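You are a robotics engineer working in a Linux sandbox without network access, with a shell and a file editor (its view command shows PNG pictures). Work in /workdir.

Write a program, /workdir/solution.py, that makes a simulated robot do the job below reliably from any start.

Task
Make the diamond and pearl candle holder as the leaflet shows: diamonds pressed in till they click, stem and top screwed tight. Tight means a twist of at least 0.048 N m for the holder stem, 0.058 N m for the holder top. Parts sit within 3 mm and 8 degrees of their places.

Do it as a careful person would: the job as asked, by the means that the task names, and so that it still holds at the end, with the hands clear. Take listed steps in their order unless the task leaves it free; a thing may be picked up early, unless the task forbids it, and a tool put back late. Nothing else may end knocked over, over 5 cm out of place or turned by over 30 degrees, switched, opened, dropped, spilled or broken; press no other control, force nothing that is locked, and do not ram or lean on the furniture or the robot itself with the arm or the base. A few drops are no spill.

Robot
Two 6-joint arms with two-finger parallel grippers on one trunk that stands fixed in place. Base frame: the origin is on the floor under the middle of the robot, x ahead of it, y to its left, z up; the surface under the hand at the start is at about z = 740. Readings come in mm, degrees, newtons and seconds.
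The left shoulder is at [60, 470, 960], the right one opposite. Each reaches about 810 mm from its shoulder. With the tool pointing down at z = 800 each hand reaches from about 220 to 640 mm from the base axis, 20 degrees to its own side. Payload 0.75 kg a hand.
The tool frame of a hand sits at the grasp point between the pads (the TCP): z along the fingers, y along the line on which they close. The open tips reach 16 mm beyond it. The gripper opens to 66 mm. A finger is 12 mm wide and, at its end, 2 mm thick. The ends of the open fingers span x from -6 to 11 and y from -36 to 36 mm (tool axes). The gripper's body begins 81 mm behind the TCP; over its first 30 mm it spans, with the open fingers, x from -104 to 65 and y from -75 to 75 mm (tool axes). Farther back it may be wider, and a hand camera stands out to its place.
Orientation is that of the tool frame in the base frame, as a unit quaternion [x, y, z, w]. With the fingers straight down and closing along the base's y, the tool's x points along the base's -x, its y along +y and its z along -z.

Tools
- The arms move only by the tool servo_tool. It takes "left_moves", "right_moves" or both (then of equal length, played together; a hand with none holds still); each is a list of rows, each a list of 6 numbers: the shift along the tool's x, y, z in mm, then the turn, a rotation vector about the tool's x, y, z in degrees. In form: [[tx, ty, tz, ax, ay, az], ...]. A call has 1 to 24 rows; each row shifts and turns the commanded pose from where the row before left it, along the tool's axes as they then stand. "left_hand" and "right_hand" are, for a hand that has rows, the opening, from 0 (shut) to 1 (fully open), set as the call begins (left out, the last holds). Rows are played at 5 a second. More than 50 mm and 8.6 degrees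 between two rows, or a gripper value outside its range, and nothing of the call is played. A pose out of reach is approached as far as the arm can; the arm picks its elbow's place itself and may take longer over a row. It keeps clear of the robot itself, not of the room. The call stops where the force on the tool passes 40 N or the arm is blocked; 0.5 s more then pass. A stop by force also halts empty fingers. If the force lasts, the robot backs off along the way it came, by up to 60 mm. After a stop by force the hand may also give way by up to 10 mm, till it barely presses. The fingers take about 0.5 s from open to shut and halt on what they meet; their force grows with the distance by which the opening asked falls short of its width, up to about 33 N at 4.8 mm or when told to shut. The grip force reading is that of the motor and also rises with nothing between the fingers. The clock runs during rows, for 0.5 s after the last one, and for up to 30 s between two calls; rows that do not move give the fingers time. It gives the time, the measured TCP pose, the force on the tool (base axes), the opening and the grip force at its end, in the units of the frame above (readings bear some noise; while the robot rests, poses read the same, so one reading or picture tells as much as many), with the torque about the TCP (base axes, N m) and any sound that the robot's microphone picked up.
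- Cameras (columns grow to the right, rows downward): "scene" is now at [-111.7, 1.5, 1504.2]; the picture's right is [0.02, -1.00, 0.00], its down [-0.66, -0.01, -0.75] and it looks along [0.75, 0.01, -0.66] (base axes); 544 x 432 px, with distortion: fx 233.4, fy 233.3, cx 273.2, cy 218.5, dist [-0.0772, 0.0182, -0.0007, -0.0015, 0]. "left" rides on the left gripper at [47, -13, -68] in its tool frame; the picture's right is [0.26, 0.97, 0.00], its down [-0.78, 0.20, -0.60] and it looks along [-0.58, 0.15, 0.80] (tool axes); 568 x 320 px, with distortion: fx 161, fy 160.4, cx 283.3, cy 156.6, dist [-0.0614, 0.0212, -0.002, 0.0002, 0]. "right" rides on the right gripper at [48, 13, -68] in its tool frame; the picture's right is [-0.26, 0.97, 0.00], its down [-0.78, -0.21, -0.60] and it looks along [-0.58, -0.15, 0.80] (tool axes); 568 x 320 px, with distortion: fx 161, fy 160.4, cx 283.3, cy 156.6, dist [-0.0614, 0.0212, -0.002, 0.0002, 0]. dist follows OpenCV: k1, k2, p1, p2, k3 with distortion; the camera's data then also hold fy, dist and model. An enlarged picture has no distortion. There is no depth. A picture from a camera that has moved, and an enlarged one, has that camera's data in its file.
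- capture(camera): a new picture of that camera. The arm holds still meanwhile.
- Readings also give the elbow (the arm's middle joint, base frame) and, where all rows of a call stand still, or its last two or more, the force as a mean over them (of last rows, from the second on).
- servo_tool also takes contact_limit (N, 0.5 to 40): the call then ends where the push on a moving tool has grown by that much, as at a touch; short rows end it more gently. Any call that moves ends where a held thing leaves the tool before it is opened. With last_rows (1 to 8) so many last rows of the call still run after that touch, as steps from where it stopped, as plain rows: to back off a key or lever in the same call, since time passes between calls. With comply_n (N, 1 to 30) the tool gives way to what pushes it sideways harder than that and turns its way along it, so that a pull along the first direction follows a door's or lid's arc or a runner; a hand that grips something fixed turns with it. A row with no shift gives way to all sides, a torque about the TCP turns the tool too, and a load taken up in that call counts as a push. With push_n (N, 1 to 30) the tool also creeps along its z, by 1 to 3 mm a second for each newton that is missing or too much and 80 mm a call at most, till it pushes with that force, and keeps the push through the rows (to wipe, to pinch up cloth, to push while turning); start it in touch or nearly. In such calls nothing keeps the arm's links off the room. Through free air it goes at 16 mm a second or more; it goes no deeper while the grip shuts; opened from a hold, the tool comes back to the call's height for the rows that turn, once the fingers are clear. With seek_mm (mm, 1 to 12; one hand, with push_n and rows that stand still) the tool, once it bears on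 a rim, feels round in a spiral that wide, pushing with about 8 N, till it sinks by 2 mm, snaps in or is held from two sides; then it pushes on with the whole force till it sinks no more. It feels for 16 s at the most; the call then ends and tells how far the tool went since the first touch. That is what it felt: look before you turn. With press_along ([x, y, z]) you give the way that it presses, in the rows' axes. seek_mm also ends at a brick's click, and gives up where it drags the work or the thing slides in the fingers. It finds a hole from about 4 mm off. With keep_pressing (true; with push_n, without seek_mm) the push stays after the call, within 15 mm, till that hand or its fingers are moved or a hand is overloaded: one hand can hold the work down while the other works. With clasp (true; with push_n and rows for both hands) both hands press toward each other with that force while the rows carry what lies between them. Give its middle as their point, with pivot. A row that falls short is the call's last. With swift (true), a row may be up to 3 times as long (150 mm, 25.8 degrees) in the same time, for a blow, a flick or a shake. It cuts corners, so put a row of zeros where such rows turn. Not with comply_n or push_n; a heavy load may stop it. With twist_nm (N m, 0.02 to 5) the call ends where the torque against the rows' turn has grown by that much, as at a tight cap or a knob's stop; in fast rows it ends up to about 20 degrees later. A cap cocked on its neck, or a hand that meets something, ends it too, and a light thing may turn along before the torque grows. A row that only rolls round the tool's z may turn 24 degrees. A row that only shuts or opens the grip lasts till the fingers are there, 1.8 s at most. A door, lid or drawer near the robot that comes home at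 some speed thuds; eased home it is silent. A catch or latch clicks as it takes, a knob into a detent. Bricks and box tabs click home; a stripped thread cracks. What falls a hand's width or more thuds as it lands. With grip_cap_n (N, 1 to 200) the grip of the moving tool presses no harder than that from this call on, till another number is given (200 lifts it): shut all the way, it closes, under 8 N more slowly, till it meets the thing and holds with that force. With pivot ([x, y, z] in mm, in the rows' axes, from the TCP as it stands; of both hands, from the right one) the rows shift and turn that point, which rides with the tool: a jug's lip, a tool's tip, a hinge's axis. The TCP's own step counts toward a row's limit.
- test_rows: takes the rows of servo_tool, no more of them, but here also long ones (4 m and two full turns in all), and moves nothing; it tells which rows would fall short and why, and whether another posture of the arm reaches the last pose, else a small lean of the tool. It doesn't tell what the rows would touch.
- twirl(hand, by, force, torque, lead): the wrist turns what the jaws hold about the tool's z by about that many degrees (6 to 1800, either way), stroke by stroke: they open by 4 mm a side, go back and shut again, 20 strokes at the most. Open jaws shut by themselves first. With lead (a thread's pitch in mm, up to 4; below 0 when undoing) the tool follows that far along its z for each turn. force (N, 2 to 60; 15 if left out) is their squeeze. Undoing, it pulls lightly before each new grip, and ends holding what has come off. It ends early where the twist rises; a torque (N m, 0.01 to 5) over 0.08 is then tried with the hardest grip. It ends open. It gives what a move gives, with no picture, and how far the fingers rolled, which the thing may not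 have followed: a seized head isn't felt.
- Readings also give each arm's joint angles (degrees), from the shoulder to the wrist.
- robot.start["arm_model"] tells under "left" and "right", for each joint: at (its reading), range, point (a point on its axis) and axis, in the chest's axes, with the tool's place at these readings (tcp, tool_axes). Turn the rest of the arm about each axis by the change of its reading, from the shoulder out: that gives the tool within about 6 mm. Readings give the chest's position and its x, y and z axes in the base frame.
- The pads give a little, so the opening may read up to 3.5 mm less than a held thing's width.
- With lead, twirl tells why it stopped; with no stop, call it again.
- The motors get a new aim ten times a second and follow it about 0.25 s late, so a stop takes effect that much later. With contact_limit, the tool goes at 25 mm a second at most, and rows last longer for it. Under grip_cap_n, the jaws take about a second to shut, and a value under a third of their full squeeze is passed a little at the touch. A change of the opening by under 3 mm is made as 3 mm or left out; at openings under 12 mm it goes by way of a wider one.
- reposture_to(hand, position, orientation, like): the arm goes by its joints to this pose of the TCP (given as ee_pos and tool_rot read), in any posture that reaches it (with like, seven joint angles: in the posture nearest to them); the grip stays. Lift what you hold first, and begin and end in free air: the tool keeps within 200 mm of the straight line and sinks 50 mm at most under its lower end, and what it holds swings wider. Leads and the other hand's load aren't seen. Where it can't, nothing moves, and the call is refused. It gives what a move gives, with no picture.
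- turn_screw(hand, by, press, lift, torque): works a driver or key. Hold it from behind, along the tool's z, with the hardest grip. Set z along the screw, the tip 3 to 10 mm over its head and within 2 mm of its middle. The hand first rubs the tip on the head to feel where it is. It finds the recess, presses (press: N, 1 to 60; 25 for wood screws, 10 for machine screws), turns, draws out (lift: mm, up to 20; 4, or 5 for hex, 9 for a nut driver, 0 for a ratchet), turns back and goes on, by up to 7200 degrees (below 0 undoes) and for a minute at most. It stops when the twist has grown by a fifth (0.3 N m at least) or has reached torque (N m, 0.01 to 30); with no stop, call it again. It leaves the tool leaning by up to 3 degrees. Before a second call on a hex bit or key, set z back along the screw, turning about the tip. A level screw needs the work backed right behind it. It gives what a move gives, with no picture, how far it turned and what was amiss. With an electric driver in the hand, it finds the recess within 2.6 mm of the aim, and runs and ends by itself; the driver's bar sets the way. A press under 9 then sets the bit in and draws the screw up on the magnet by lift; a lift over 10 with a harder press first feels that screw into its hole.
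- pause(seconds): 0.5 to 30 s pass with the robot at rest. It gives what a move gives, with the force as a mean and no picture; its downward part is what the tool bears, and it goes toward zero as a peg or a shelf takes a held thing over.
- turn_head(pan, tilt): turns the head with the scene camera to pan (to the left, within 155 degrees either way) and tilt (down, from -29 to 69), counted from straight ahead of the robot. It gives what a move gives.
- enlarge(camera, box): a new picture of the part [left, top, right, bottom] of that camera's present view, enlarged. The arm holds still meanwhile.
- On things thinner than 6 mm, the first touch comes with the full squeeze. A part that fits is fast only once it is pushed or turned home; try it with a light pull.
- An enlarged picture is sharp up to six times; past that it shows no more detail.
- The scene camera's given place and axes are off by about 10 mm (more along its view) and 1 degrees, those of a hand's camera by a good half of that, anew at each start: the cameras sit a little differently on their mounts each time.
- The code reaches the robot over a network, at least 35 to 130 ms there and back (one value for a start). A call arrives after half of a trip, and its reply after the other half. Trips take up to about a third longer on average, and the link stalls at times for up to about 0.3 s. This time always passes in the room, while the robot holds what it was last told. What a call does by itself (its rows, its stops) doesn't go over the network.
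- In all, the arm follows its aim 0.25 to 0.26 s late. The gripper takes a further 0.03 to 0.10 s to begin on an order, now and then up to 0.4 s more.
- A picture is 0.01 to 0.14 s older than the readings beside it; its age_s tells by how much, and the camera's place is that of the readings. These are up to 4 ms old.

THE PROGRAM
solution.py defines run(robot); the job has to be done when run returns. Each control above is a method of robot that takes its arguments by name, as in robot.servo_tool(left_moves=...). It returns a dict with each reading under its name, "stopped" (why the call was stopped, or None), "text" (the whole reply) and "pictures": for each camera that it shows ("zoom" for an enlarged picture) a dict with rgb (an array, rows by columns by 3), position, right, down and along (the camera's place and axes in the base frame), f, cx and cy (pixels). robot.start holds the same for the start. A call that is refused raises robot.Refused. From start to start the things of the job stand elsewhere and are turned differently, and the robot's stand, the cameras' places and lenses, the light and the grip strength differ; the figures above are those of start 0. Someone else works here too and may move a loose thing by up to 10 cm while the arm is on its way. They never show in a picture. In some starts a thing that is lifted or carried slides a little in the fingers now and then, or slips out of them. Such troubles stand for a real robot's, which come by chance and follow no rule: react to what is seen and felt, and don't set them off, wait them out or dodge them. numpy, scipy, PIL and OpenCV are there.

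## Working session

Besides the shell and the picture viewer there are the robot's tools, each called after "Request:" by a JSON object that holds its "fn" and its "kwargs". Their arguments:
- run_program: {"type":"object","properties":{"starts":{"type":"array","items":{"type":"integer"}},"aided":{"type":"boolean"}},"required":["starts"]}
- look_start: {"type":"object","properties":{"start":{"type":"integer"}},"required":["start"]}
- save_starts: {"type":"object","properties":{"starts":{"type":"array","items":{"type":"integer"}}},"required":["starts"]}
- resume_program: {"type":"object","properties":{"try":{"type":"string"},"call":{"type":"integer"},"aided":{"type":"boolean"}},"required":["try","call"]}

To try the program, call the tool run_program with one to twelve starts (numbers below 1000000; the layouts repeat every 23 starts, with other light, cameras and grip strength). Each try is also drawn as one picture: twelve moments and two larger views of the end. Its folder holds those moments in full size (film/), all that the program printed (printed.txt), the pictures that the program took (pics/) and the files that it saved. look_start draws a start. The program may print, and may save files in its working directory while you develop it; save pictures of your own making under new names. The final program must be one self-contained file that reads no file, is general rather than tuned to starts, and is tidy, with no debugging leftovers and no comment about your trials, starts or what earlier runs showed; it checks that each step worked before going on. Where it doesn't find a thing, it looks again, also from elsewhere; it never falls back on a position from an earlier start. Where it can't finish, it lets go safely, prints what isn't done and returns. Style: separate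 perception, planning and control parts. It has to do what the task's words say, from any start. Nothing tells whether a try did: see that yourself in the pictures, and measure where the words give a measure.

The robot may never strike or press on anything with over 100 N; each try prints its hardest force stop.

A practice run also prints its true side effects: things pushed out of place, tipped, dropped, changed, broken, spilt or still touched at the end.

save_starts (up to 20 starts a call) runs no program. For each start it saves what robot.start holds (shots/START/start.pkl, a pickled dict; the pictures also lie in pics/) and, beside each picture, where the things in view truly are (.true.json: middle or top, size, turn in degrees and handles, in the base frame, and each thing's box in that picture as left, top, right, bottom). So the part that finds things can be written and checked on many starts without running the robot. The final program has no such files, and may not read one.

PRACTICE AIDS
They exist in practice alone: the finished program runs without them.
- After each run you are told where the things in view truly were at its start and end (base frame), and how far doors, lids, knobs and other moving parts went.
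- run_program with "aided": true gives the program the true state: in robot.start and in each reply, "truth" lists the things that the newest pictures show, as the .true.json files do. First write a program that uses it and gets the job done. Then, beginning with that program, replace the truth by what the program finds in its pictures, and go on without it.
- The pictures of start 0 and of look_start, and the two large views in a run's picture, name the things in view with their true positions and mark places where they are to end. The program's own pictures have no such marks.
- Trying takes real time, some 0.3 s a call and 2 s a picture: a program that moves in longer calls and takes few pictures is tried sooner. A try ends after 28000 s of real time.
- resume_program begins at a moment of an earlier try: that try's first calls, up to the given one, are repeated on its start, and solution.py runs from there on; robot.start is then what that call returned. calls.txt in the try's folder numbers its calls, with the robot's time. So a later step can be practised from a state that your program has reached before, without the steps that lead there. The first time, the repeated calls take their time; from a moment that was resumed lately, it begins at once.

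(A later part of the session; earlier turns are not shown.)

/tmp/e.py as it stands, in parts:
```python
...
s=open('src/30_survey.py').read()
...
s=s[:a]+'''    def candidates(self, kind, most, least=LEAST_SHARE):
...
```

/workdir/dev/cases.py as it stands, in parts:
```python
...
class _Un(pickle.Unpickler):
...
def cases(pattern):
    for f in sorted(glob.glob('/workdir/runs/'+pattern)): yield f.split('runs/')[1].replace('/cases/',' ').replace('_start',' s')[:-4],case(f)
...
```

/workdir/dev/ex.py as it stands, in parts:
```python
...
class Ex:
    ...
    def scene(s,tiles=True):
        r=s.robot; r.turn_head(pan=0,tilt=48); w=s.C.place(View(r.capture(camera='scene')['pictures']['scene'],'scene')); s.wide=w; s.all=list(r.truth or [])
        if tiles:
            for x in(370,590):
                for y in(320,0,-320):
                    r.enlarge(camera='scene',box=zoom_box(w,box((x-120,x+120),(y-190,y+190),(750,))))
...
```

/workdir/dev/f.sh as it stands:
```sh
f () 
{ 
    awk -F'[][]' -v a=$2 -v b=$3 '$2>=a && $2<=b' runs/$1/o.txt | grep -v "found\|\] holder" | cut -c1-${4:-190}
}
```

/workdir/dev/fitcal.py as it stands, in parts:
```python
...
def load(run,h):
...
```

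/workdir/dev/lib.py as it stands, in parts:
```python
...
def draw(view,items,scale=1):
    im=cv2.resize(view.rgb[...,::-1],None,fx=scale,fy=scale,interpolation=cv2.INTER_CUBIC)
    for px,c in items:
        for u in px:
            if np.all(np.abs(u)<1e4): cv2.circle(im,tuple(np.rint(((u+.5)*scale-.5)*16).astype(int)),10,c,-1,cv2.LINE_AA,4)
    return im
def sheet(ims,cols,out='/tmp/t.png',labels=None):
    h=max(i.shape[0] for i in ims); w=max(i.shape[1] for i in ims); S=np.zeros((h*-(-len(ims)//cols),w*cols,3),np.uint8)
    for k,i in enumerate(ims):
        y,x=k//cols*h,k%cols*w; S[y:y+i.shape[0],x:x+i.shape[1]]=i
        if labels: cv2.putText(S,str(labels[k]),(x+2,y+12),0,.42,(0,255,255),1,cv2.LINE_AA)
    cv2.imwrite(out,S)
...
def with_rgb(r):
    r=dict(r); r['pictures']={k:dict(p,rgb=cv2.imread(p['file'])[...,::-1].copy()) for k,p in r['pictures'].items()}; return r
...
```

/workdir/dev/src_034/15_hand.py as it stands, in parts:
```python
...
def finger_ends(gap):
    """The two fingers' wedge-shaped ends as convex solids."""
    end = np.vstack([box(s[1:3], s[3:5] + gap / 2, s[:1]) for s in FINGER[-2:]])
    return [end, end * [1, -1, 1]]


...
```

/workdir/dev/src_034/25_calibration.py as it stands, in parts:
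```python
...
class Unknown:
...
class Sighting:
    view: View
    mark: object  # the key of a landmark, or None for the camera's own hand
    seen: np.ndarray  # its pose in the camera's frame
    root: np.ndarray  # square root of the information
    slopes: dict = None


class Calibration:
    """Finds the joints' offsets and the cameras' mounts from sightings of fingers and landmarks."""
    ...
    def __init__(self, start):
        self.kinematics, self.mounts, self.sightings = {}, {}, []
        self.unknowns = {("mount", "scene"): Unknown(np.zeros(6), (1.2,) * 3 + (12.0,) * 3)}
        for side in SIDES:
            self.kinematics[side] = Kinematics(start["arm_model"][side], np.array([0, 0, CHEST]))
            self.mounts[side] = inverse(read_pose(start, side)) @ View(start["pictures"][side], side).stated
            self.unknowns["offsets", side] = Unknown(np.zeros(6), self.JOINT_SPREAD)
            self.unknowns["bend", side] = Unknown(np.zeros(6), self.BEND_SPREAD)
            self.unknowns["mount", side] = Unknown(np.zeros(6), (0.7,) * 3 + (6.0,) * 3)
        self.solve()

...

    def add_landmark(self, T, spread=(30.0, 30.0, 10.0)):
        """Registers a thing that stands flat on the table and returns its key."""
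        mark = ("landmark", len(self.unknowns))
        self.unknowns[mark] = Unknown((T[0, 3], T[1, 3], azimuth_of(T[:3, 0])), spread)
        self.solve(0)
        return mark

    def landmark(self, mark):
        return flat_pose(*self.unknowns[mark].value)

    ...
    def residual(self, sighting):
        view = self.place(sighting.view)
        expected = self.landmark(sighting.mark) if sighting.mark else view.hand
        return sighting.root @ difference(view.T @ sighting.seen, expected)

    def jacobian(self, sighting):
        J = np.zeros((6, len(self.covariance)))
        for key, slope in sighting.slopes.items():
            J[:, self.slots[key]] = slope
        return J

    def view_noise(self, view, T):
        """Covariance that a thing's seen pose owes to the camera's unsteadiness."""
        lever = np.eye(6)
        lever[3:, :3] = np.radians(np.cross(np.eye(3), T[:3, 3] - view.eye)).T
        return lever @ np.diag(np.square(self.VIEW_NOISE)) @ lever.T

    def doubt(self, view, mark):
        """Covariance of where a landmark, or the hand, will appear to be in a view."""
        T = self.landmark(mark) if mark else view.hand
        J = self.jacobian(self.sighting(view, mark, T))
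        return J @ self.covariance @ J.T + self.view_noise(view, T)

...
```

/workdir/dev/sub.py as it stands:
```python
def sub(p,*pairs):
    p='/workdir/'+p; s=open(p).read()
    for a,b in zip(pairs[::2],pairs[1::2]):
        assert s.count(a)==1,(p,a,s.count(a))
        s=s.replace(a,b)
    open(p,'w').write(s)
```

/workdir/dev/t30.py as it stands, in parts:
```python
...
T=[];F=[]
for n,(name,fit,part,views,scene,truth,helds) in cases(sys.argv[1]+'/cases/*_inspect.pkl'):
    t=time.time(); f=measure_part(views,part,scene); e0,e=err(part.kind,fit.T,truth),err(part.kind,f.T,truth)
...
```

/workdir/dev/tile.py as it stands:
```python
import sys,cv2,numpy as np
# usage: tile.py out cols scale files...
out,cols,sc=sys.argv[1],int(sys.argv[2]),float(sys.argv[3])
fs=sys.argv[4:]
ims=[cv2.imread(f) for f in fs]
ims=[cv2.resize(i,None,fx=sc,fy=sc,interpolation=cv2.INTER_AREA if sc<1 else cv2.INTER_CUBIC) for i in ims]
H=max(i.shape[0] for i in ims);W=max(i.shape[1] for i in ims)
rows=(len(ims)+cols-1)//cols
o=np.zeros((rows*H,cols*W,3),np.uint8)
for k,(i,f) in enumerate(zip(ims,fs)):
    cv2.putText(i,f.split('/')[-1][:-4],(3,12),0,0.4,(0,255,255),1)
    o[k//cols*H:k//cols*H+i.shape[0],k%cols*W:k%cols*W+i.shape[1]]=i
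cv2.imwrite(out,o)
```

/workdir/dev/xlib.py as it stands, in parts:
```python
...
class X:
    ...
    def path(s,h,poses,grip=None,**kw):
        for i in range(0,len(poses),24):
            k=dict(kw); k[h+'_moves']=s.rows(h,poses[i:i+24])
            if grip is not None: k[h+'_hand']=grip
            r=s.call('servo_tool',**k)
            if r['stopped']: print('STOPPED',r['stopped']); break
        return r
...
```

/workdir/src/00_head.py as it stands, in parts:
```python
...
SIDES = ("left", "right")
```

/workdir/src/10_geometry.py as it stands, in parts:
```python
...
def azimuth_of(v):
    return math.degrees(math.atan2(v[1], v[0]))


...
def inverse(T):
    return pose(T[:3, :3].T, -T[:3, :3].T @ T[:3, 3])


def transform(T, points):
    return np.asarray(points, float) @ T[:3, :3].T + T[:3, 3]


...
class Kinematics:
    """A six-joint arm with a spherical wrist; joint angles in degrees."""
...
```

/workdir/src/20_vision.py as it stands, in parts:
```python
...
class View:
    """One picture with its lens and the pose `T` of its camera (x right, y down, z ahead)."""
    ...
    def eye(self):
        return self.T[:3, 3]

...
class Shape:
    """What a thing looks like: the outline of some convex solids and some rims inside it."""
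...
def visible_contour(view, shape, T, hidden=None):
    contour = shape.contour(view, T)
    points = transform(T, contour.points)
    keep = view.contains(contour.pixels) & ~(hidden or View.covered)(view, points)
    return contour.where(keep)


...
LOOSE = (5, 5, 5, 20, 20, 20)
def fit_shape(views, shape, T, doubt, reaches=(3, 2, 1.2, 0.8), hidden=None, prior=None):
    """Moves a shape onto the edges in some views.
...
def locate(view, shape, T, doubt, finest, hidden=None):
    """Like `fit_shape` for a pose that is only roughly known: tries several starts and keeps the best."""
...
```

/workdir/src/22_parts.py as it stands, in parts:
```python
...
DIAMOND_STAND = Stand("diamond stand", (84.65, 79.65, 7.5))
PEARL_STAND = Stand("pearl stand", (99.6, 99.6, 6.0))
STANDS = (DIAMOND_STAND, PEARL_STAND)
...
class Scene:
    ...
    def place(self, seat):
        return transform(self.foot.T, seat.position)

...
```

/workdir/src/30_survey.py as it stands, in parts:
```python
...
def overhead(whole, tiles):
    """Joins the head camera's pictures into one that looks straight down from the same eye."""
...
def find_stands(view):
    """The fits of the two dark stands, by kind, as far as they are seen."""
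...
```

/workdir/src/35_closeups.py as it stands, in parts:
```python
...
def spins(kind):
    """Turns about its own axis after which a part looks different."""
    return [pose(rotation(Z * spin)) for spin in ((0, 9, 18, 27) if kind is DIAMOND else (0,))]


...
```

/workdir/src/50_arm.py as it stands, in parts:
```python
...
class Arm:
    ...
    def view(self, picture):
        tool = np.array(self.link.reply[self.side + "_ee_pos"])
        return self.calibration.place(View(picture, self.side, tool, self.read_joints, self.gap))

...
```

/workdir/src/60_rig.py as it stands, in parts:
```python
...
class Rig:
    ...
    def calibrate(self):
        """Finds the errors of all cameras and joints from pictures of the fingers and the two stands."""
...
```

```bash
cd /workdir; tail -qn1 runs/036*/o.txt; grep -n "TROUBLE\|STEP" runs/036_start7/o.txt | cut -c1-110 | head -14; . dev/f.sh; grep -B14 -A6 -m1 TROUBLE runs/036_start7/o.txt | grep -v found | cut -c1-200
```

```text
[880] END t 1543 cpu 235 wall 1704 left 0
[1817] END t 3561 cpu 327 wall 2932 left 6
[965] END t 1821 cpu 268 wall 1905 left 0
[864] END t 1417 cpu 182 wall 1566 left 0
[823] END t 1382 cpu 188 wall 1501 left 0
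[983] END t 1649 cpu 261 wall 1685 left 6
[914] END t 1635 cpu 233 wall 1701 left 0
[3187] END t 6314 cpu 956 wall 5260 left 3
1:[0] === STEP 0 None t 0 cpu 0 wall 0
20:[61] === STEP 1 diamond t 127 cpu 4 wall 74
145:[277] TROUBLE the holder is no longer where it was 
162:[297] TROUBLE the holder is no longer where it was 
191:[341] === STEP 2 diamond t 668 cpu 89 wall 548
228:[397] === STEP 3 diamond t 753 cpu 105 wall 633
255:[434] === STEP 4 diamond t 808 cpu 116 wall 691
287:[484] === STEP 5 diamond t 886 cpu 130 wall 765
313:[518] === STEP 6 diamond t 940 cpu 141 wall 826
343:[575] === STEP 7 holder stem t 1044 cpu 158 wall 909
393:[697] === STEP 8 white pearl t 1265 cpu 173 wall 1166
409:[726] TROUBLE the holder is no longer where it was 
418:[741] TROUBLE the holder is no longer where it was 
434:[773] TROUBLE the holder is no longer where it was 
[248] grasp plan_grasp left 164.2 [ 0. 91.  4.  0.  8. 34.]
[251]   confirm sup 0.77 n 195 at [361.8 206.1 751.1] tilt 90 moved [1.1 0.8 0.3] 1 deg err [5.8 4.1 1.1] truetilt 90
[253]   reach reaching for the diamond [-0.61  1.63 -0.33] None
[254]   shut 20.5
[257]   held sup 0.81 n 140 at [355.1 201.5 792.2] tilt 93 moved [ 0.2 -0.2 -0. ] 2 deg err [5.  3.5 0.4] truetilt 90
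[260]   reach putting the diamond down [-0.34  0.68 -0.48] None
[267] inspect diamond sup 0.62 n 375 at [359.4 200.1 750.7] tilt 61 moved [-0.4 -0.6 -0.4] 2 deg err [5.4 3.5 0. ] truetilt 63
[267]   as pearl 0.31
[267] grasp plan_grasp left 18.1 [30. 31.  4.  0.  9. 34.]
[269]   confirm sup 0.72 n 221 at [359.6 200.1 751.4] tilt 62 moved [ 0.3 -0.   0.6] 1 deg err [5.6 3.5 0.6] truetilt 63
[271]   reach reaching for the diamond [0.19 0.03 0.87] None
[272]   shut 20.5
[275]   held sup 0.68 n 160 at [389.9 -54.  790.3] tilt 16 moved [0.2 0.2 0.4] 2 deg err [ 4.6  3.9 -1.2] truetilt 16
[277]   holder sup 0.25 n 291 at [355.3  -3.9 738.5] tilt 0 moved [ 6.8  0.4 -4.9] 0 deg err [ 1.3  3.1 -1.5] truetilt 0 yawerr 1
[277] TROUBLE the holder is no longer where it was 
[288] holder (0.4, array([356.47,  -3.  , 740.12])) (0.63, array([358.71,  -3.98, 740.24]))
```

```bash
cd /workdir; grep -h -B1 "no longer where" runs/036_start{5,7,9,10}/o.txt | grep "holder sup" | cut -c1-150; python3 dev/tile.py /tmp/o.png 3 0.8 runs/036_start7/fits/{0277,0297,0726,0741,0773}_holder.jpg $(ls runs/036_start10/fits/$(grep -m1 TROUBLE runs/036_start10/o.txt | awk -F'[][]' '{printf "%04d",$2}')_holder.jpg)
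```

```text
[794]   holder sup 0.26 n 765 at [349.2  15.2 740.4] tilt 0 moved [-4.   6.3  0.4] 0 deg err [-0.8  8.2  0.4] truetilt 0 yawerr 1
[277]   holder sup 0.25 n 291 at [355.3  -3.9 738.5] tilt 0 moved [ 6.8  0.4 -4.9] 0 deg err [ 1.3  3.1 -1.5] truetilt 0 yawerr 1
[297]   holder sup 0.26 n 332 at [355.2  -3.9 738.5] tilt 0 moved [ 7.2  0.6 -4.9] 0 deg err [ 1.2  3.1 -1.5] truetilt 0 yawerr 1
[726]   holder sup 0.17 n 762 at [352.   -2.1 740.1] tilt 0 moved [-7.4  2.1  0.1] 0 deg err [-2.   4.9  0.1] truetilt 0 yawerr 1
[741]   holder sup 0.14 n 708 at [351.5 -11.1 739.5] tilt 0 moved [-7.8 -7.  -0.5] 0 deg err [-2.5 -4.1 -0.5] truetilt 0 yawerr 0
[773]   holder sup 0.18 n 771 at [353.3  -8.5 740.1] tilt 0 moved [-6.2 -4.4  0.1] 0 deg err [-0.7 -1.5  0.1] truetilt 0 yawerr -0
[790]   holder sup 0.20 n 774 at [351.4  -5.3 740.4] tilt 0 moved [-7.9 -1.1  0.4] 0 deg err [-2.6  1.7  0.4] truetilt 0 yawerr 0
[822]   holder sup 0.15 n 774 at [358.6  -4.  738.7] tilt 0 moved [-0.9  0.1 -1.3] 0 deg err [ 4.6  3.  -1.3] truetilt 0 yawerr 0
[837]   holder sup 0.17 n 731 at [355.  -10.6 738.1] tilt 0 moved [-4.4 -6.5 -1.9] 0 deg err [ 1.  -3.6 -1.9] truetilt 0 yawerr 0
[868]   holder sup 0.15 n 785 at [352.9  -2.9 740.3] tilt 0 moved [-6.6  1.2  0.3] 0 deg err [-1.1  4.1  0.3] truetilt 0 yawerr 0
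[883]   holder sup 0.15 n 783 at [353.5  -2.6 740.8] tilt 0 moved [-5.8  1.5  0.8] 0 deg err [-0.5  4.4  0.8] truetilt 0 yawerr 0
[914]   holder sup 0.16 n 772 at [358.2  -3.9 738.5] tilt 0 moved [-1.2  0.2 -1.5] 0 deg err [ 4.2  3.1 -1.5] truetilt 0 yawerr 1
[929]   holder sup 0.15 n 750 at [353.4  -2.4 740.2] tilt 0 moved [-5.9  1.7  0.2] 0 deg err [-0.6  4.6  0.2] truetilt 0 yawerr 0
[960]   holder sup 0.18 n 791 at [352.6  -7.3 741.5] tilt 0 moved [-6.9 -3.2  1.5] 0 deg err [-1.4 -0.3  1.5] truetilt 0 yawerr 0
[975]   holder sup 0.13 n 773 at [351.7  -0.9 740.6] tilt 0 moved [-7.6  3.2  0.6] 0 deg err [-2.3  6.1  0.6] truetilt 0 yawerr 0
[102]   holder sup 0.29 n 402 at [339.3  -1.  740.6] tilt 0 moved [ 1.4  1.1 -0.3] 0 deg err [0.3 2.  0.6] truetilt 0 yawerr -2
[659]   holder sup 0.00 n 0 at [332.7 -11.9 740. ] tilt 0 moved [-7.2 -7.2  0. ] 0 deg err [-6.3 -2.9  0. ] truetilt 0 yawerr 1
[675]   holder sup 0.00 n 0 at [339.8  -4.7 740. ] tilt 0 moved [0. 0. 0.] 0 deg err [0.8 4.3 0. ] truetilt 0 yawerr 1
```

View /tmp/o.png

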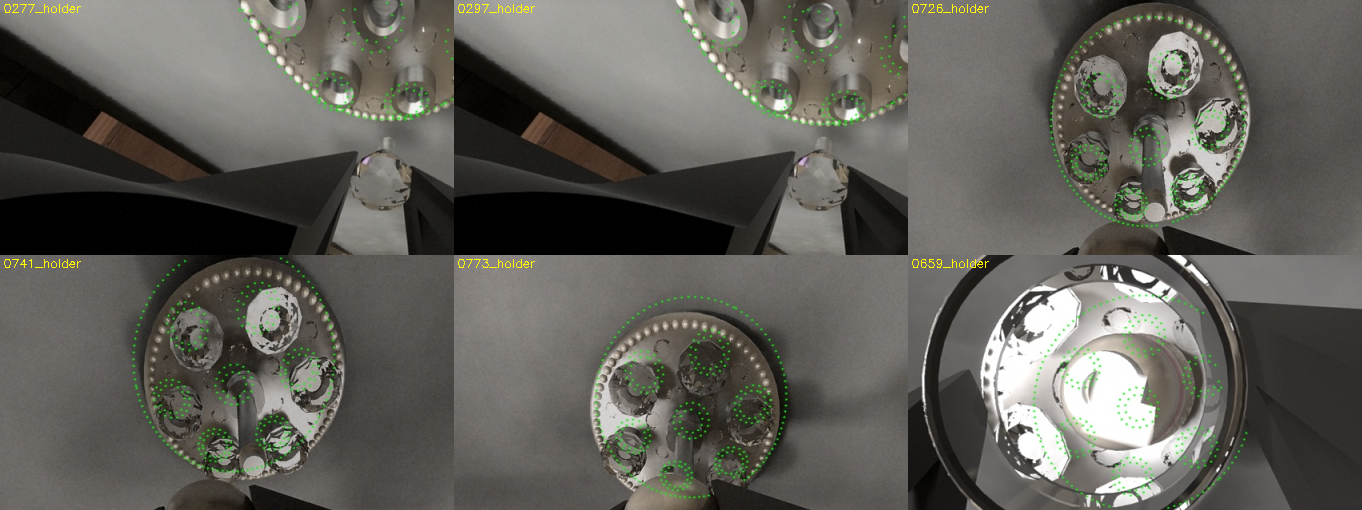

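```bash
cd /workdir; . dev/f.sh; n=$(grep -m1 "STEP 8" runs/036_start11/o.txt | awk -F'[][]' '{print $2}'); f 036_start11 $n $((n+330)) 170 | grep -v "as pearl" | head -60
```

```text
[460]   sits sup 0.71 n 277 at [345.6  13.1 794.2] tilt 0 moved [ 0.3  0.4 -0.1] 0 deg err [4.6 4.1 0.2] truetilt 0
[460] === STEP 8 white pearl t 814 cpu 103 wall 815
[475] inspect white pearl sup 0.43 n 305 at [454.5 -12.6 767.4] tilt 1 moved [-0.5  0.6  5.3] 2 deg err [3.5 5.4 5.4] truetilt 0
[479] inspect white pearl sup 0.37 n 273 at [455.2 -14.1 764.8] tilt 86 moved [ 0.8 -1.5 -2.6] 86 deg err [4.2 3.9 2.8] truetilt 0
[483] inspect white pearl sup 0.48 n 301 at [ 530.6 -191.4  764.9] tilt 52 moved [ 2.2 -3.1  1. ] 110 deg err [5.6 3.6 2.9] truetilt 0
[487] inspect white pearl sup 0.38 n 298 at [ 529.4 -189.1  767.1] tilt 50 moved [-1.2  2.3  2.2] 95 deg err [4.4 5.9 5.1] truetilt 0
[487] grasp plan_grasp right 166.8 [ 0. 52.  3.  0.  8. 36.]
[489]   confirm sup 0.75 n 162 at [ 528.8 -193.5  762.5] tilt 52 moved [-1.7 -2.  -2.4] 0 deg err [3.8 1.5 0.5] truetilt 0
[491]   reach reaching for the white pearl [ 1.35 -0.5   4.59] None
[492] TROUBLE reaching for the white pearl: something is in the way 
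[508] inspect white pearl sup 0.45 n 312 at [ 530.9 -191.3  764.9] tilt 2 moved [ 0.5 -1.8  2.7] 1 deg err [5.9 3.7 2.9] truetilt 0
[512] inspect white pearl sup 0.50 n 316 at [ 530.5 -188.3  763.8] tilt 52 moved [-0.4  3.  -1.2] 52 deg err [5.5 6.7 1.8] truetilt 0
[512] grasp plan_grasp right 27.4 [30. 22.  4.  0.  8. 36.]
[514]   confirm sup 0.85 n 156 at [ 530.5 -191.7  761.9] tilt 52 moved [ 0.1 -3.5 -1.9] 2 deg err [ 5.5  3.3 -0.1] truetilt 0
[520]   reach reaching for the white pearl [2.51 2.21 6.78] None
[521] TROUBLE reaching for the white pearl: something is in the way 
[533] STAND MOVED pearl stand [4.93 4.93 0.  ]
[537] inspect white pearl sup 0.49 n 313 at [ 536.8 -186.9  765.3] tilt 3 moved [ 0.5 -1.7  3.1] 1 deg err [5.8 4.1 3.3] truetilt 0
[541] inspect white pearl sup 0.48 n 321 at [ 536.2 -184.2  764.3] tilt 45 moved [-0.6  2.7 -1. ] 47 deg err [5.2 6.8 2.3] truetilt 0
[541] grasp plan_grasp right 13.1 [ 0.  3.  3. -0.  8. 36.]
[543]   confirm sup 0.97 n 164 at [ 535.9 -188.2  762.6] tilt 2 moved [-0.9 -1.3 -2.8] 2 deg err [4.9 2.8 0.6] truetilt 0
[545]   reach reaching for the white pearl [ 0.2  -0.67  4.71] None
[546] TROUBLE reaching for the white pearl: something is in the way 
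[563] onholder white pearl sup 0.33 n 288 at [318.   11.5 783.7] tilt 94 moved [0. 0. 0.] 0 deg err [-137.    25.5   21.7] truetilt 0
[688] TROUBLE moving the right arm: stopped in row 18 (right hand): the arm was blocked (hand on something outside); the commanded pose is now the measured one 
[704] onholder white pearl sup 0.36 n 288 at [317.6  11.6 782.6] tilt 94 moved [0. 0. 0.] 0 deg err [-137.4   25.6   20.6] truetilt 0
```

View /workdir/runs/036_start11/film.png

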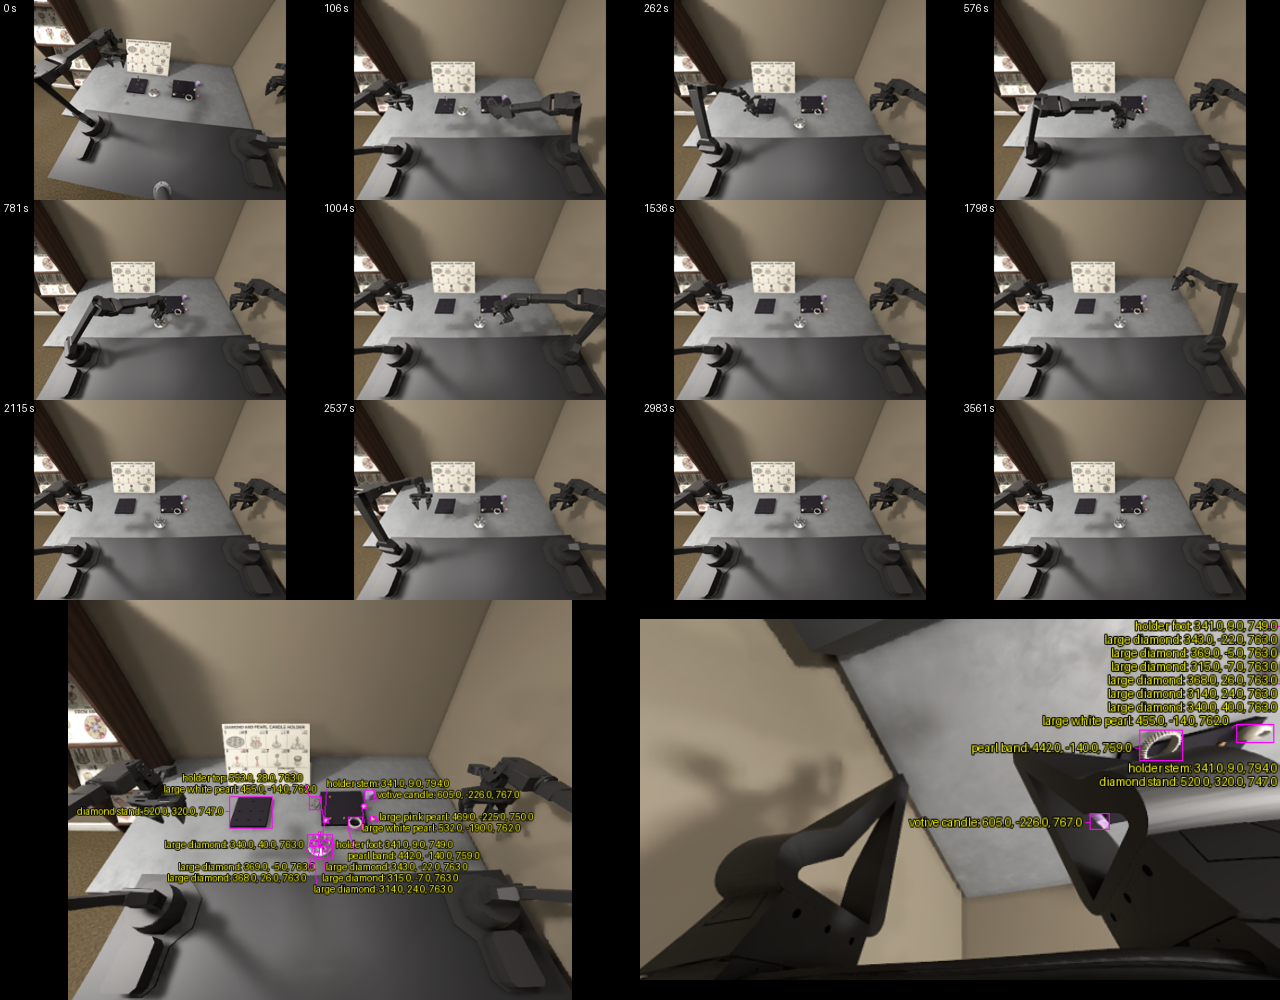

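```bash
cd /workdir; sed -n 1,24p runs/036_start11/o.txt | cut -c1-200; grep -h residuals runs/03[56]*/o.txt | cut -c1-150; python3 dev/tile.py /tmp/o.png 1 0.9 runs/036_start11/fits/{0475,0537}_inspect.jpg
```

```text
[0] === STEP 0 None t 0 cpu 0 wall 0
[16] fingers left 0.99 227 [-1.34  0.07  0.09 -9.61  0.69  2.3 ]
[18] stand left 0.98 139 [-0.44  0.8   0.6  -4.04  4.52 -1.64]
[21] stand left 0.91 148 [ 0.2   0.1   0.58  2.89  0.86 -3.16]
[25] stand left 0.85 143 [ 0.   -0.48 -0.09  1.3  -1.17  0.8 ]
[28] stand left 0.98 172 [ 0.11 -0.03  0.11 -0.8   1.06 -0.71]
[31] stand left 0.94 161 [-0.11  0.01  0.18 -0.01  0.6  -0.42]
[34] stand left 0.95 140 [-0.   -0.19 -0.01  0.74  0.02  0.94]
[38] stand left 0.98 172 [ 0.25  0.08  0.09 -0.03 -0.16  0.48]
[42] fingers right 0.86 226 [ 1.17 -0.06  2.03  2.42 -4.79  2.52]
[44] stand right 0.87 142 [  0.77   2.32  -3.87   1.95  -4.83 -12.2 ]
[46] stand right 0.6 82 [ 2.05  0.66  0.86 -9.8  -1.69  0.94]
[49] stand right 0.7 131 [  2.4    0.09   0.82 -12.27  -1.92  -1.27]
[51] stand right 0.68 177 [ 0.85 -1.23  0.32  7.98 -5.44  7.34]
[54] stand right 0.88 181 [ 1.19 -0.01  1.04  2.06  0.25 -0.85]
[57] stand right 0.88 101 [-0.32 -1.32  0.1  -1.    2.87 -0.12]
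[59] stand right 0.67 174 [-0.31 -2.45 -0.15  0.21  5.19  3.2 ]
[61] stand right 0.88 187 [ 1.07 -1.56 -0.28 -1.73  4.93  0.83]
[62] residuals [1.8, 2.8, 3.1, 1.8, 1.6, 1.9, 2.0, 1.9, 0.9, 2.5, 35.1, 2.1, 12.1, 8.2, 12.2, 2.8, 4.6, 8.9]
[62] === STEP 1 diamond t 135 cpu 4 wall 78
[71] holder None (0.47, array([465.38, 163.14, 740.3 ]))
[71]   found candle 0.47 [ 610.94 -219.84  759.5 ]
[71]   found pink pearl 0.41 [ 472.84 -218.67  751.94]
[71]   found pearl band 0.28 [ 440.75 -137.89  758.4 ]
[56] residuals [2.3, 1.9, 2.6, 0.9, 0.2, 1.6, 2.3, 2.3, 1.5, 1.6, 2.9, 1.0, 0.8, 2.1, 2.8, 1.1, 1.8, 3.3]
[59] residuals [3.3, 3.1, 4.1, 3.2, 2.3, 4.6, 1.7, 2.5, 2.5, 2.3, 4.1, 2.6, 9.0, 2.5, 1.4, 2.5, 1.4, 1.8]
[57] residuals [1.7, 2.2, 3.8, 4.7, 6.2, 2.8, 5.3, 2.9, 4.7, 2.3, 6.4, 1.7, 6.1, 2.7, 2.4, 4.1, 1.3, 3.4]
[59] residuals [0.8, 0.9, 4.2, 1.0, 3.0, 2.0, 2.2, 1.4, 1.3, 2.0, 3.7, 2.1, 11.0, 1.4, 2.1, 3.2, 2.4, 1.7]
[59] residuals [1.5, 2.6, 47.7, 0.7, 0.6, 1.5, 2.2, 4.4, 2.0, 0.5, 3.2, 2.2, 1.7, 1.7, 1.1, 0.7, 1.8, 0.8]
[62] residuals [1.8, 2.8, 3.1, 1.8, 1.6, 1.9, 2.0, 1.9, 0.9, 2.5, 35.1, 2.1, 12.1, 8.2, 12.2, 2.8, 4.6, 8.9]
[63] residuals [2.2, 2.4, 4.1, 4.0, 3.1, 2.5, 1.7, 1.4, 1.4, 0.9, 4.6, 2.5, 4.3, 3.4, 2.0, 3.4, 2.4, 4.6]
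[57] residuals [0.9, 1.1, 4.4, 1.7, 12.9, 2.1, 2.3, 1.4, 3.4, 2.2, 3.4, 1.7, 2.7, 1.5, 3.1, 1.3, 1.6, 2.6]
[55] residuals [1.9, 2.1, 5.2, 1.4, 1.2, 1.6, 6.8, 2.3, 2.7, 0.9, 4.2, 2.1, 3.0, 2.0, 2.3, 1.4, 3.0, 1.6]
[61] residuals [43.1, 0.7, 2.3, 2.5, 1.9, 1.0, 1.4, 0.7, 1.8, 2.4, 3.3, 3.1, 3.0, 1.6, 8.1, 2.8, 4.2, 1.6]
[61] residuals [1.5, 1.6, 2.6, 1.6, 2.4, 1.6, 3.4, 1.1, 2.2, 0.7, 5.1, 1.5, 5.9, 1.3, 1.9, 2.7, 1.5, 0.9]
[63] residuals [2.4, 3.5, 3.3, 2.1, 2.6, 2.1, 1.4, 1.4, 3.3, 1.6, 3.9, 0.8, 0.7, 2.1, 1.3, 7.9, 0.8, 1.7]
```

View /tmp/o.png

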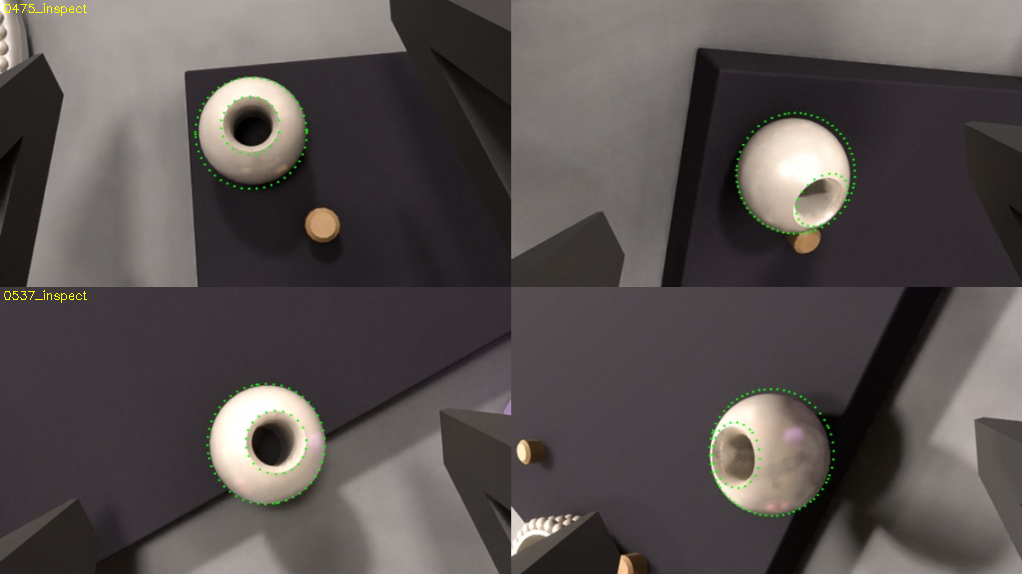

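```bash
cd /workdir; cat > dev/cal.py <<'E'
# replays the calibration of a run offline
exec(open('/workdir/dev/cases.py').read())
def cal_views(run):
    L=[]; f=open(f'/workdir/runs/{run}/log.pks','rb')
    n=int([l for l in open(f'/workdir/runs/{run}/o.txt') if 'residuals' in l][0][1:].split(']')[0])
    for i in range(n+1): L.append(pickle.load(f))
    fs=[f for f in sorted(glob.glob(f'/workdir/runs/{run}/pics/*.png'),key=lambda f:int(os.path.basename(f).split('_')[0])) if '/000_' not in f]; k=0
    for i,(nm,kw,r) in enumerate(L):
        if isinstance(r,str): continue
        for c,p in r['pictures'].items():
            if i==0: p['file']=f'/workdir/runs/{run}/pics/000_{c}.png'
            else: p['file']=fs[k]; k+=1
    st=with_rgb(L[0][2]); last=st; out=[]
    for i,(nm,kw,r) in enumerate(L):
        if isinstance(r,str): continue
        if 'left_ee_pos' in r: last=r
        if nm in('capture','enlarge'):
            h=kw['camera']; p=list(with_rgb(r)['pictures'].values())[0]
            v=View(p,h) if h=='scene' else View(p,h,np.array(last[h+'_ee_pos']),np.array(last[h+'_joint angles'])[Kinematics.JOINTS],last[h+'_finger_gap'])
            v.i=i; v.truth=r.get('truth'); out.append(v)
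    log={int(l[1:].split(']')[0]):l.split()[1] for l in open(f'/workdir/runs/{run}/o.txt') if l.split()[1] in('fingers','stand')}
    for v in out: v.what=log.get(v.i)
    return st,out
E
cat > /tmp/t.py <<'E'
exec(open('/workdir/dev/cal.py').read())
ims=[];lab=[]
for run,side,m in(('036_start11','right',8),('036_start10','left',1)):
    st,vs=cal_views(run); job,_,_=_Un(open(f'/workdir/runs/{run}/step01.pkl','rb')).load(); C=job.rig.calibration
    S=[s for s in C.sightings if s.view.camera==side and s.mark]
    for v in [v for v in vs if v.camera==side and v.what=='stand'][:m]:
        C.place(v); s=[s for s in S if np.allclose(s.view.joints,v.joints)]; stand=PEARL_STAND if side=='right' else DIAMOND_STAND
        items=[(visible_contour(v,stand.shape,job.scene.stands[stand]).pixels,(0,0,255))]
        if s: items.append((visible_contour(v,stand.shape,v.T@s[0].seen).pixels,(0,255,0)))
        ims.append(draw(v,items,0.85)); lab.append(v.i)
sheet(ims,3,'/tmp/o.png',lab)
E
python3 /tmp/t.py
```

```text
(no output)
```

View /tmp/o.png

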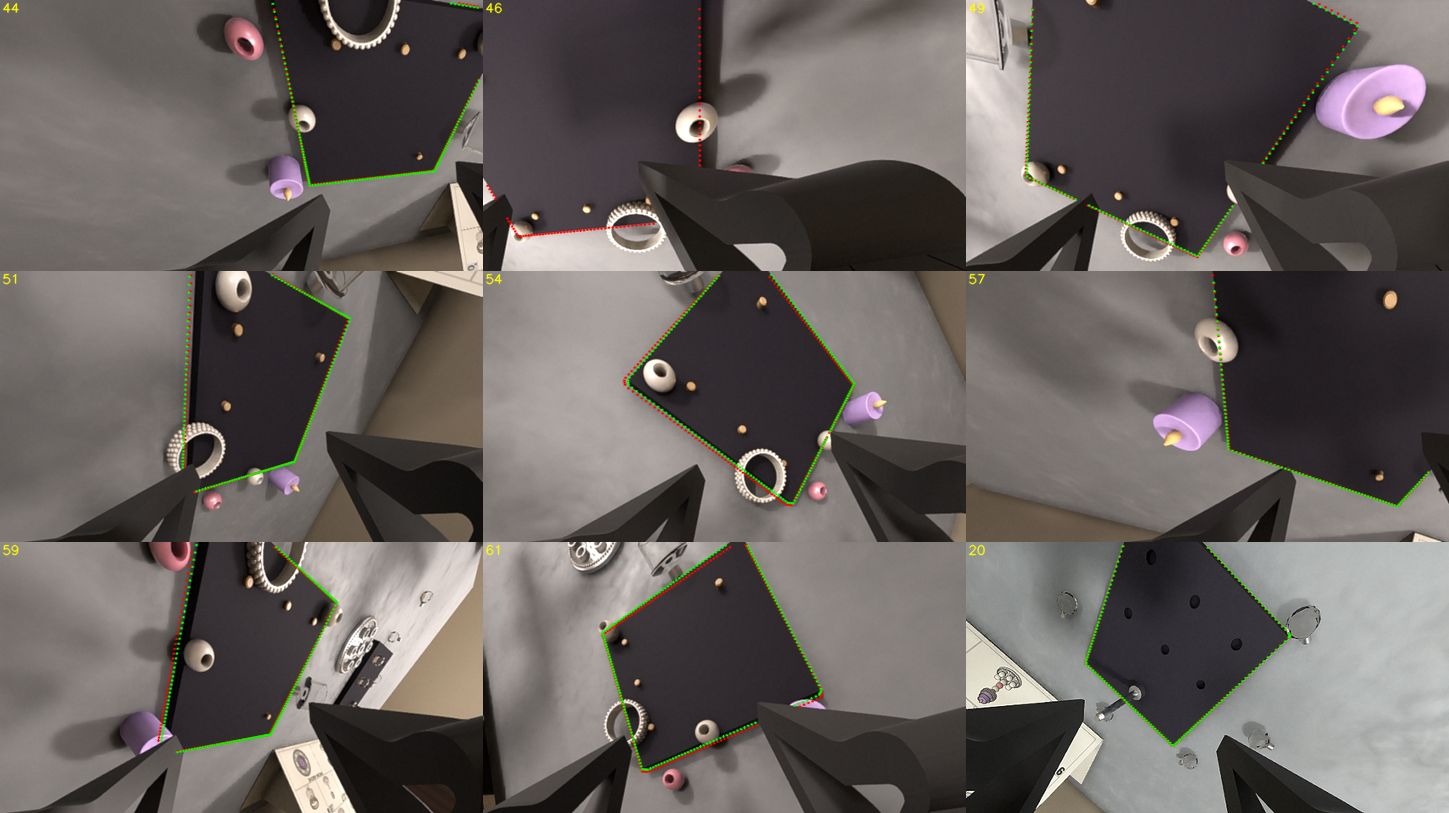

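```bash
cd /workdir; cp -r src dev/src_036; cat > /tmp/e.py <<'E'
exec(open('dev/sub.py').read())
sub('src/25_calibration.py','''    root: np.ndarray  # square root of the information
    slopes: dict = None
''','''    root: np.ndarray  # square root of the information
    slopes: dict
    support: float = 0.0
''','''        self.kinematics, self.mounts, self.sightings = {}, {}, []
''','''        self.kinematics, self.mounts, self.shapes, self.sightings = {}, {}, {}, []
''','''    def add_landmark(self, T, spread=(30.0, 30.0, 10.0)):
        """Registers a thing that stands flat on the table and returns its key."""
        mark = ("landmark", len(self.unknowns))
        self.unknowns[mark] = Unknown((T[0, 3], T[1, 3], azimuth_of(T[:3, 0])), spread)
        self.solve(0)
        return mark
''','''    def add_landmark(self, mark, T):
        """Registers a stand by which to calibrate."""
        self.unknowns[mark] = Unknown((T[0, 3], T[1, 3], azimuth_of(T[:3, 0])), (30.0, 30.0, 10.0))
        self.solve()
''','''        self.kinematics, self.mounts, self.shapes, self.sightings = {}, {}, {}, []
''','''        self.kinematics, self.mounts, self.sightings = {}, {}, []
''','''    mark: object  # the key of a landmark, or None for the camera's own hand''','''    mark: Stand  # None for the camera's own hand''')
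s=open('src/25_calibration.py').read()
a=s.index('    def doubt(')
s=s[:a]+'''    def doubt(self, view, mark, covariance):
        """Covariance of where a landmark, or the hand, will appear to be in a view."""
        T = self.landmark(mark) if mark else view.hand
        J = self.jacobian(self.sighting(view, mark, T))
        return J @ covariance @ J.T + self.view_noise(view, T)

    def weighed(self, view, mark, fit):
        noise = self.view_noise(view, fit.T) * (1.0 if mark else 0.25)
        information = fit.information @ np.linalg.inv(np.eye(6) + noise @ fit.information)
        values, vectors = np.linalg.eigh((information + information.T) / 2)
        root = np.sqrt(np.maximum(values, 0))[:, None] * vectors.T
        return replace(self.sighting(view, mark, fit.T, root), support=fit.support)

    def add(self, view, mark, fit):
        self.sightings.append(self.weighed(view, mark, fit))
        self.solve()

    def review(self):
        """Fits the landmarks anew where they are now expected, which mends a fit that has caught on a shadow."""
        for reaches in ((4, 3, 2, 1.5), (2, 1.5)):
            for i, old in enumerate(self.sightings):
                if old.mark:
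                    view, doubt = self.place(old.view), (1, 1, 1, 4, 4, 4)
                    fit = fit_shape([view], old.mark.shape, self.landmark(old.mark), doubt, reaches)
                    self.sightings[i] = self.weighed(view, old.mark, fit)
            self.solve()

    def agreeing(self, camera):
        """How many clear sightings of landmarks by a camera agree with all the rest."""
        return sum(bool(s.mark) and s.view.camera == camera and s.support > 0.68 and np.linalg.norm(self.residual(s)) < 5.5
                   for s in self.sightings)

    def solve(self):
        """Least squares that trusts all sightings at first, and the ones that disagree less and less."""
        ends = np.cumsum([len(u.value) for u in self.unknowns.values()])
        self.slots = {key: slice(end - len(u.value), end) for (key, u), end in zip(self.unknowns.items(), ends)}
        spread = np.concatenate([u.spread for u in self.unknowns.values()])
        self.covariance = np.diag(spread**2)
        for tolerance in (1000, 20, 10, 7, 5, 5, 5):
            normal = np.diag(spread**-2)
            pull = normal @ np.concatenate([u.mean - u.value for u in self.unknowns.values()])
            for sighting in self.sightings:
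                J, r = self.jacobian(sighting), self.residual(sighting)
                weight = 1 / (1 + r @ r / tolerance**2)
                normal += weight * J.T @ J
                pull -= weight * J.T @ r
            self.covariance = np.linalg.inv(normal)
            for key, unknown in self.unknowns.items():
                unknown.value += (self.covariance @ pull)[self.slots[key]]
'''
open('src/25_calibration.py','w').write(s)
E
python3 /tmp/e.py
cat >> dev/cal.py <<'E'
def replay(run,verbose=False):
    st,vs=cal_views(run); C=Calibration(st); sc=[C.place(v) for v in vs if v.camera=='scene']
    view=overhead(sc[0],sc[1:9]); fits=find_stands(view); seen={k:inverse(view.T)@f.T for k,f in fits.items()}
    for k,f in fits.items(): C.add_landmark(k,f.T)
    for k in fits: C.add(view,k,fit_shape([view],k.shape,view.T@seen[k],LOOSE,(2,1.5)))
    up=lambda view,points: transform(inverse(view.hand),points)[:,2]<-15
    for side in SIDES:
        F=[]
        for v in [v for v in vs if v.camera==side and v.what=='fingers']:
            C.place(v); shape=Shape(finger_ends(v.gap),contrast=1,spacing=.6)
            f=locate(v,shape,v.hand,C.doubt(v,None,C.covariance),.5,up); f=fit_shape([v],shape,f.T,LOOSE,(.6,.5),up); F.append((f.support,f,v))
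        _,f,v=max(F,key=lambda e:e[0]); C.add(v,None,f); cov=C.covariance
        stand=min(STANDS,key=lambda s:np.linalg.norm(fits[s].T[:3,3]-C.kinematics[side].shoulder))
        for v in [v for v in vs if v.camera==side and v.what=='stand']:
            C.place(v); f=locate(v,stand.shape,C.landmark(stand),C.doubt(v,stand,WIDE*cov+(1-WIDE)*C.covariance),1.5); f=fit_shape([v],stand.shape,f.T,LOOSE,(2,1.5))
            if f.support>.55 and f.count>70: C.add(v,stand,f)
        if verbose: print(side,'before',[(round(s.support,2),round(float(np.linalg.norm(C.residual(s))),1)) for s in C.sightings if s.view.camera==side])
        C.review()
    return C
WIDE=.5
def judge(run,C,most=5):
    out={s:[] for s in SIDES}
    for n,(name,fit,part,views,scene,truth,helds) in cases(run+'/cases/*_inspect.pkl'):
        side=views[0].camera; e0=err(part.kind,fit.T,truth)
        if len(out[side])>=most or not np.linalg.norm(e0[:3])<14: continue
        for v in views: C.place(v)
        f=max((fit_shape(views,part.kind.shape,fit.T@sp,(3,3,10,6,6,6),(5,3,2,1.3,.8,.55)) for sp in spins(part.kind)),key=lambda f:f.merit)
        out[side].append(np.r_[fit.support,f.support,e0[:3],err(part.kind,f.T,truth)[:3]])
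    return {s:np.mean(o,0) for s,o in out.items() if o}
E
cat > dev/t35.py <<'E'
exec(open('/workdir/dev/cal.py').read())
for d in sorted(glob.glob('/workdir/runs/'+sys.argv[1])):
    run=os.path.basename(d); t=time.time(); C=replay(run,len(sys.argv)>2); t=time.time()-t
    J=judge(run,C)
    for side in SIDES:
        r=[float(np.linalg.norm(C.residual(s))) for s in C.sightings if s.view.camera==side]; j=J.get(side,np.zeros(8))
        print(run[2:].replace('_start',' '),side[0],'agree',C.agreeing(side),'/',len(r)-1,'max r %.1f'%max(r),'sup %.2f>%.2f'%tuple(j[:2]),j[2:5].round(1),j[5:].round(1),'scene r',[round(float(np.linalg.norm(C.residual(s))),1) for s in C.sightings[:2]] if side=='left' else '%.0fs'%t)
E
python3 dev/t35.py '03[56]*'
```

```text
5 0 l agree 7 / 7 max r 2.6 sup 0.65>0.64 [ 1.8 -2.   0. ] [ 1.8 -2.   0. ] scene r [2.3, 1.9]
5 0 r agree 7 / 7 max r 3.4 sup 0.79>0.78 [2.6 0.8 0.8] [2.6 0.8 0.8] scene r 5s
5 1 l agree 7 / 7 max r 4.6 sup 0.63>0.62 [4.3 4.4 0.1] [4.4 4.5 0.1] scene r [3.1, 2.9]
5 1 r agree 7 / 7 max r 3.9 sup 0.59>0.57 [8.4 2.  1.9] [8.2 2.6 1.8] scene r 5s
5 2 l agree 5 / 7 max r 7.4 sup 0.59>0.64 [ 2.6 -5.  -0.9] [ 2.4 -2.9 -0.2] scene r [2.0, 2.6]
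5 2 r agree 7 / 7 max r 4.2 sup 0.82>0.74 [3.  0.5 0.3] [2.7 2.6 0. ] scene r 5s
5 3 l agree 7 / 7 max r 4.2 sup 0.59>0.61 [-0.5 -0.8  0.2] [-0.6 -0.7  0.4] scene r [0.7, 0.8]
5 3 r agree 7 / 7 max r 3.5 sup 0.00>0.00 [0. 0. 0.] [0. 0. 0.] scene r 5s
6 10 l agree 7 / 7 max r 48.0 sup 0.66>0.66 [-2.8  5.4  0.1] [-3.2  5.1  0. ] scene r [1.4, 2.4]
6 10 r agree 7 / 7 max r 3.2 sup 0.84>0.77 [ 1.6  5.5 -0.2] [ 1.5  5.7 -0.2] scene r 5s
6 11 l agree 7 / 7 max r 3.1 sup 0.66>0.66 [1.7 3.9 0.1] [0.8 2.5 0.1] scene r [1.8, 3.1]
6 11 r agree 7 / 8 max r 75.8 sup 0.42>0.78 [4.7 4.5 3.8] [2.  1.3 0.1] scene r 5s
6 4 l agree 7 / 7 max r 4.2 sup 0.59>0.62 [-5.3 -2.1  0.3] [-4.6 -0.6  0.3] scene r [2.0, 2.3]
6 4 r agree 6 / 7 max r 8.4 sup 0.66>0.76 [-7.9 -3.   1.5] [-5.5 -2.3  0.5] scene r 5s
6 5 l agree 7 / 7 max r 4.3 sup 0.59>0.59 [-1.   1.2  1. ] [-1.4  1.4  1.2] scene r [0.9, 1.0]
6 5 r agree 7 / 7 max r 3.3 sup 0.84>0.81 [ 2.5  4.5 -0.1] [ 2.5  4.7 -0.1] scene r 5s
6 6 l agree 6 / 7 max r 6.6 sup 0.68>0.66 [-3.3 -1.5 -0.3] [-3.3 -1.5 -0.3] scene r [2.0, 2.2]
6 6 r agree 7 / 7 max r 4.2 sup 0.77>0.77 [-2.5 -3.  -0.5] [-2.5 -3.  -0.5] scene r 5s
6 7 l agree 7 / 7 max r 2.6 sup 0.62>0.54 [5.  3.  0.5] [ 2.2 -0.4  0.4] scene r [0.8, 0.9]
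6 7 r agree 5 / 7 max r 4.3 sup 0.81>0.82 [-5.6  1.4  1.3] [-3.1 -1.3  1.3] scene r 5s
6 8 l agree 7 / 7 max r 3.5 sup 0.61>0.60 [-4.   2.2  0.2] [-4.1  1.9  0.1] scene r [1.2, 1.1]
6 8 r agree 7 / 7 max r 4.6 sup 0.74>0.74 [0.3 3.  0.3] [ 0.4  3.7 -0.1] scene r 5s
6 9 l agree 7 / 7 max r 3.5 sup 0.59>0.58 [-0.7  1.8  0.2] [-1.1  1.6  0.2] scene r [1.0, 0.8]
6 9 r agree 5 / 7 max r 6.8 sup 0.58>0.51 [-1.3 -1.9  0.5] [-2.4 -3.6  1.3] scene r 5s
```

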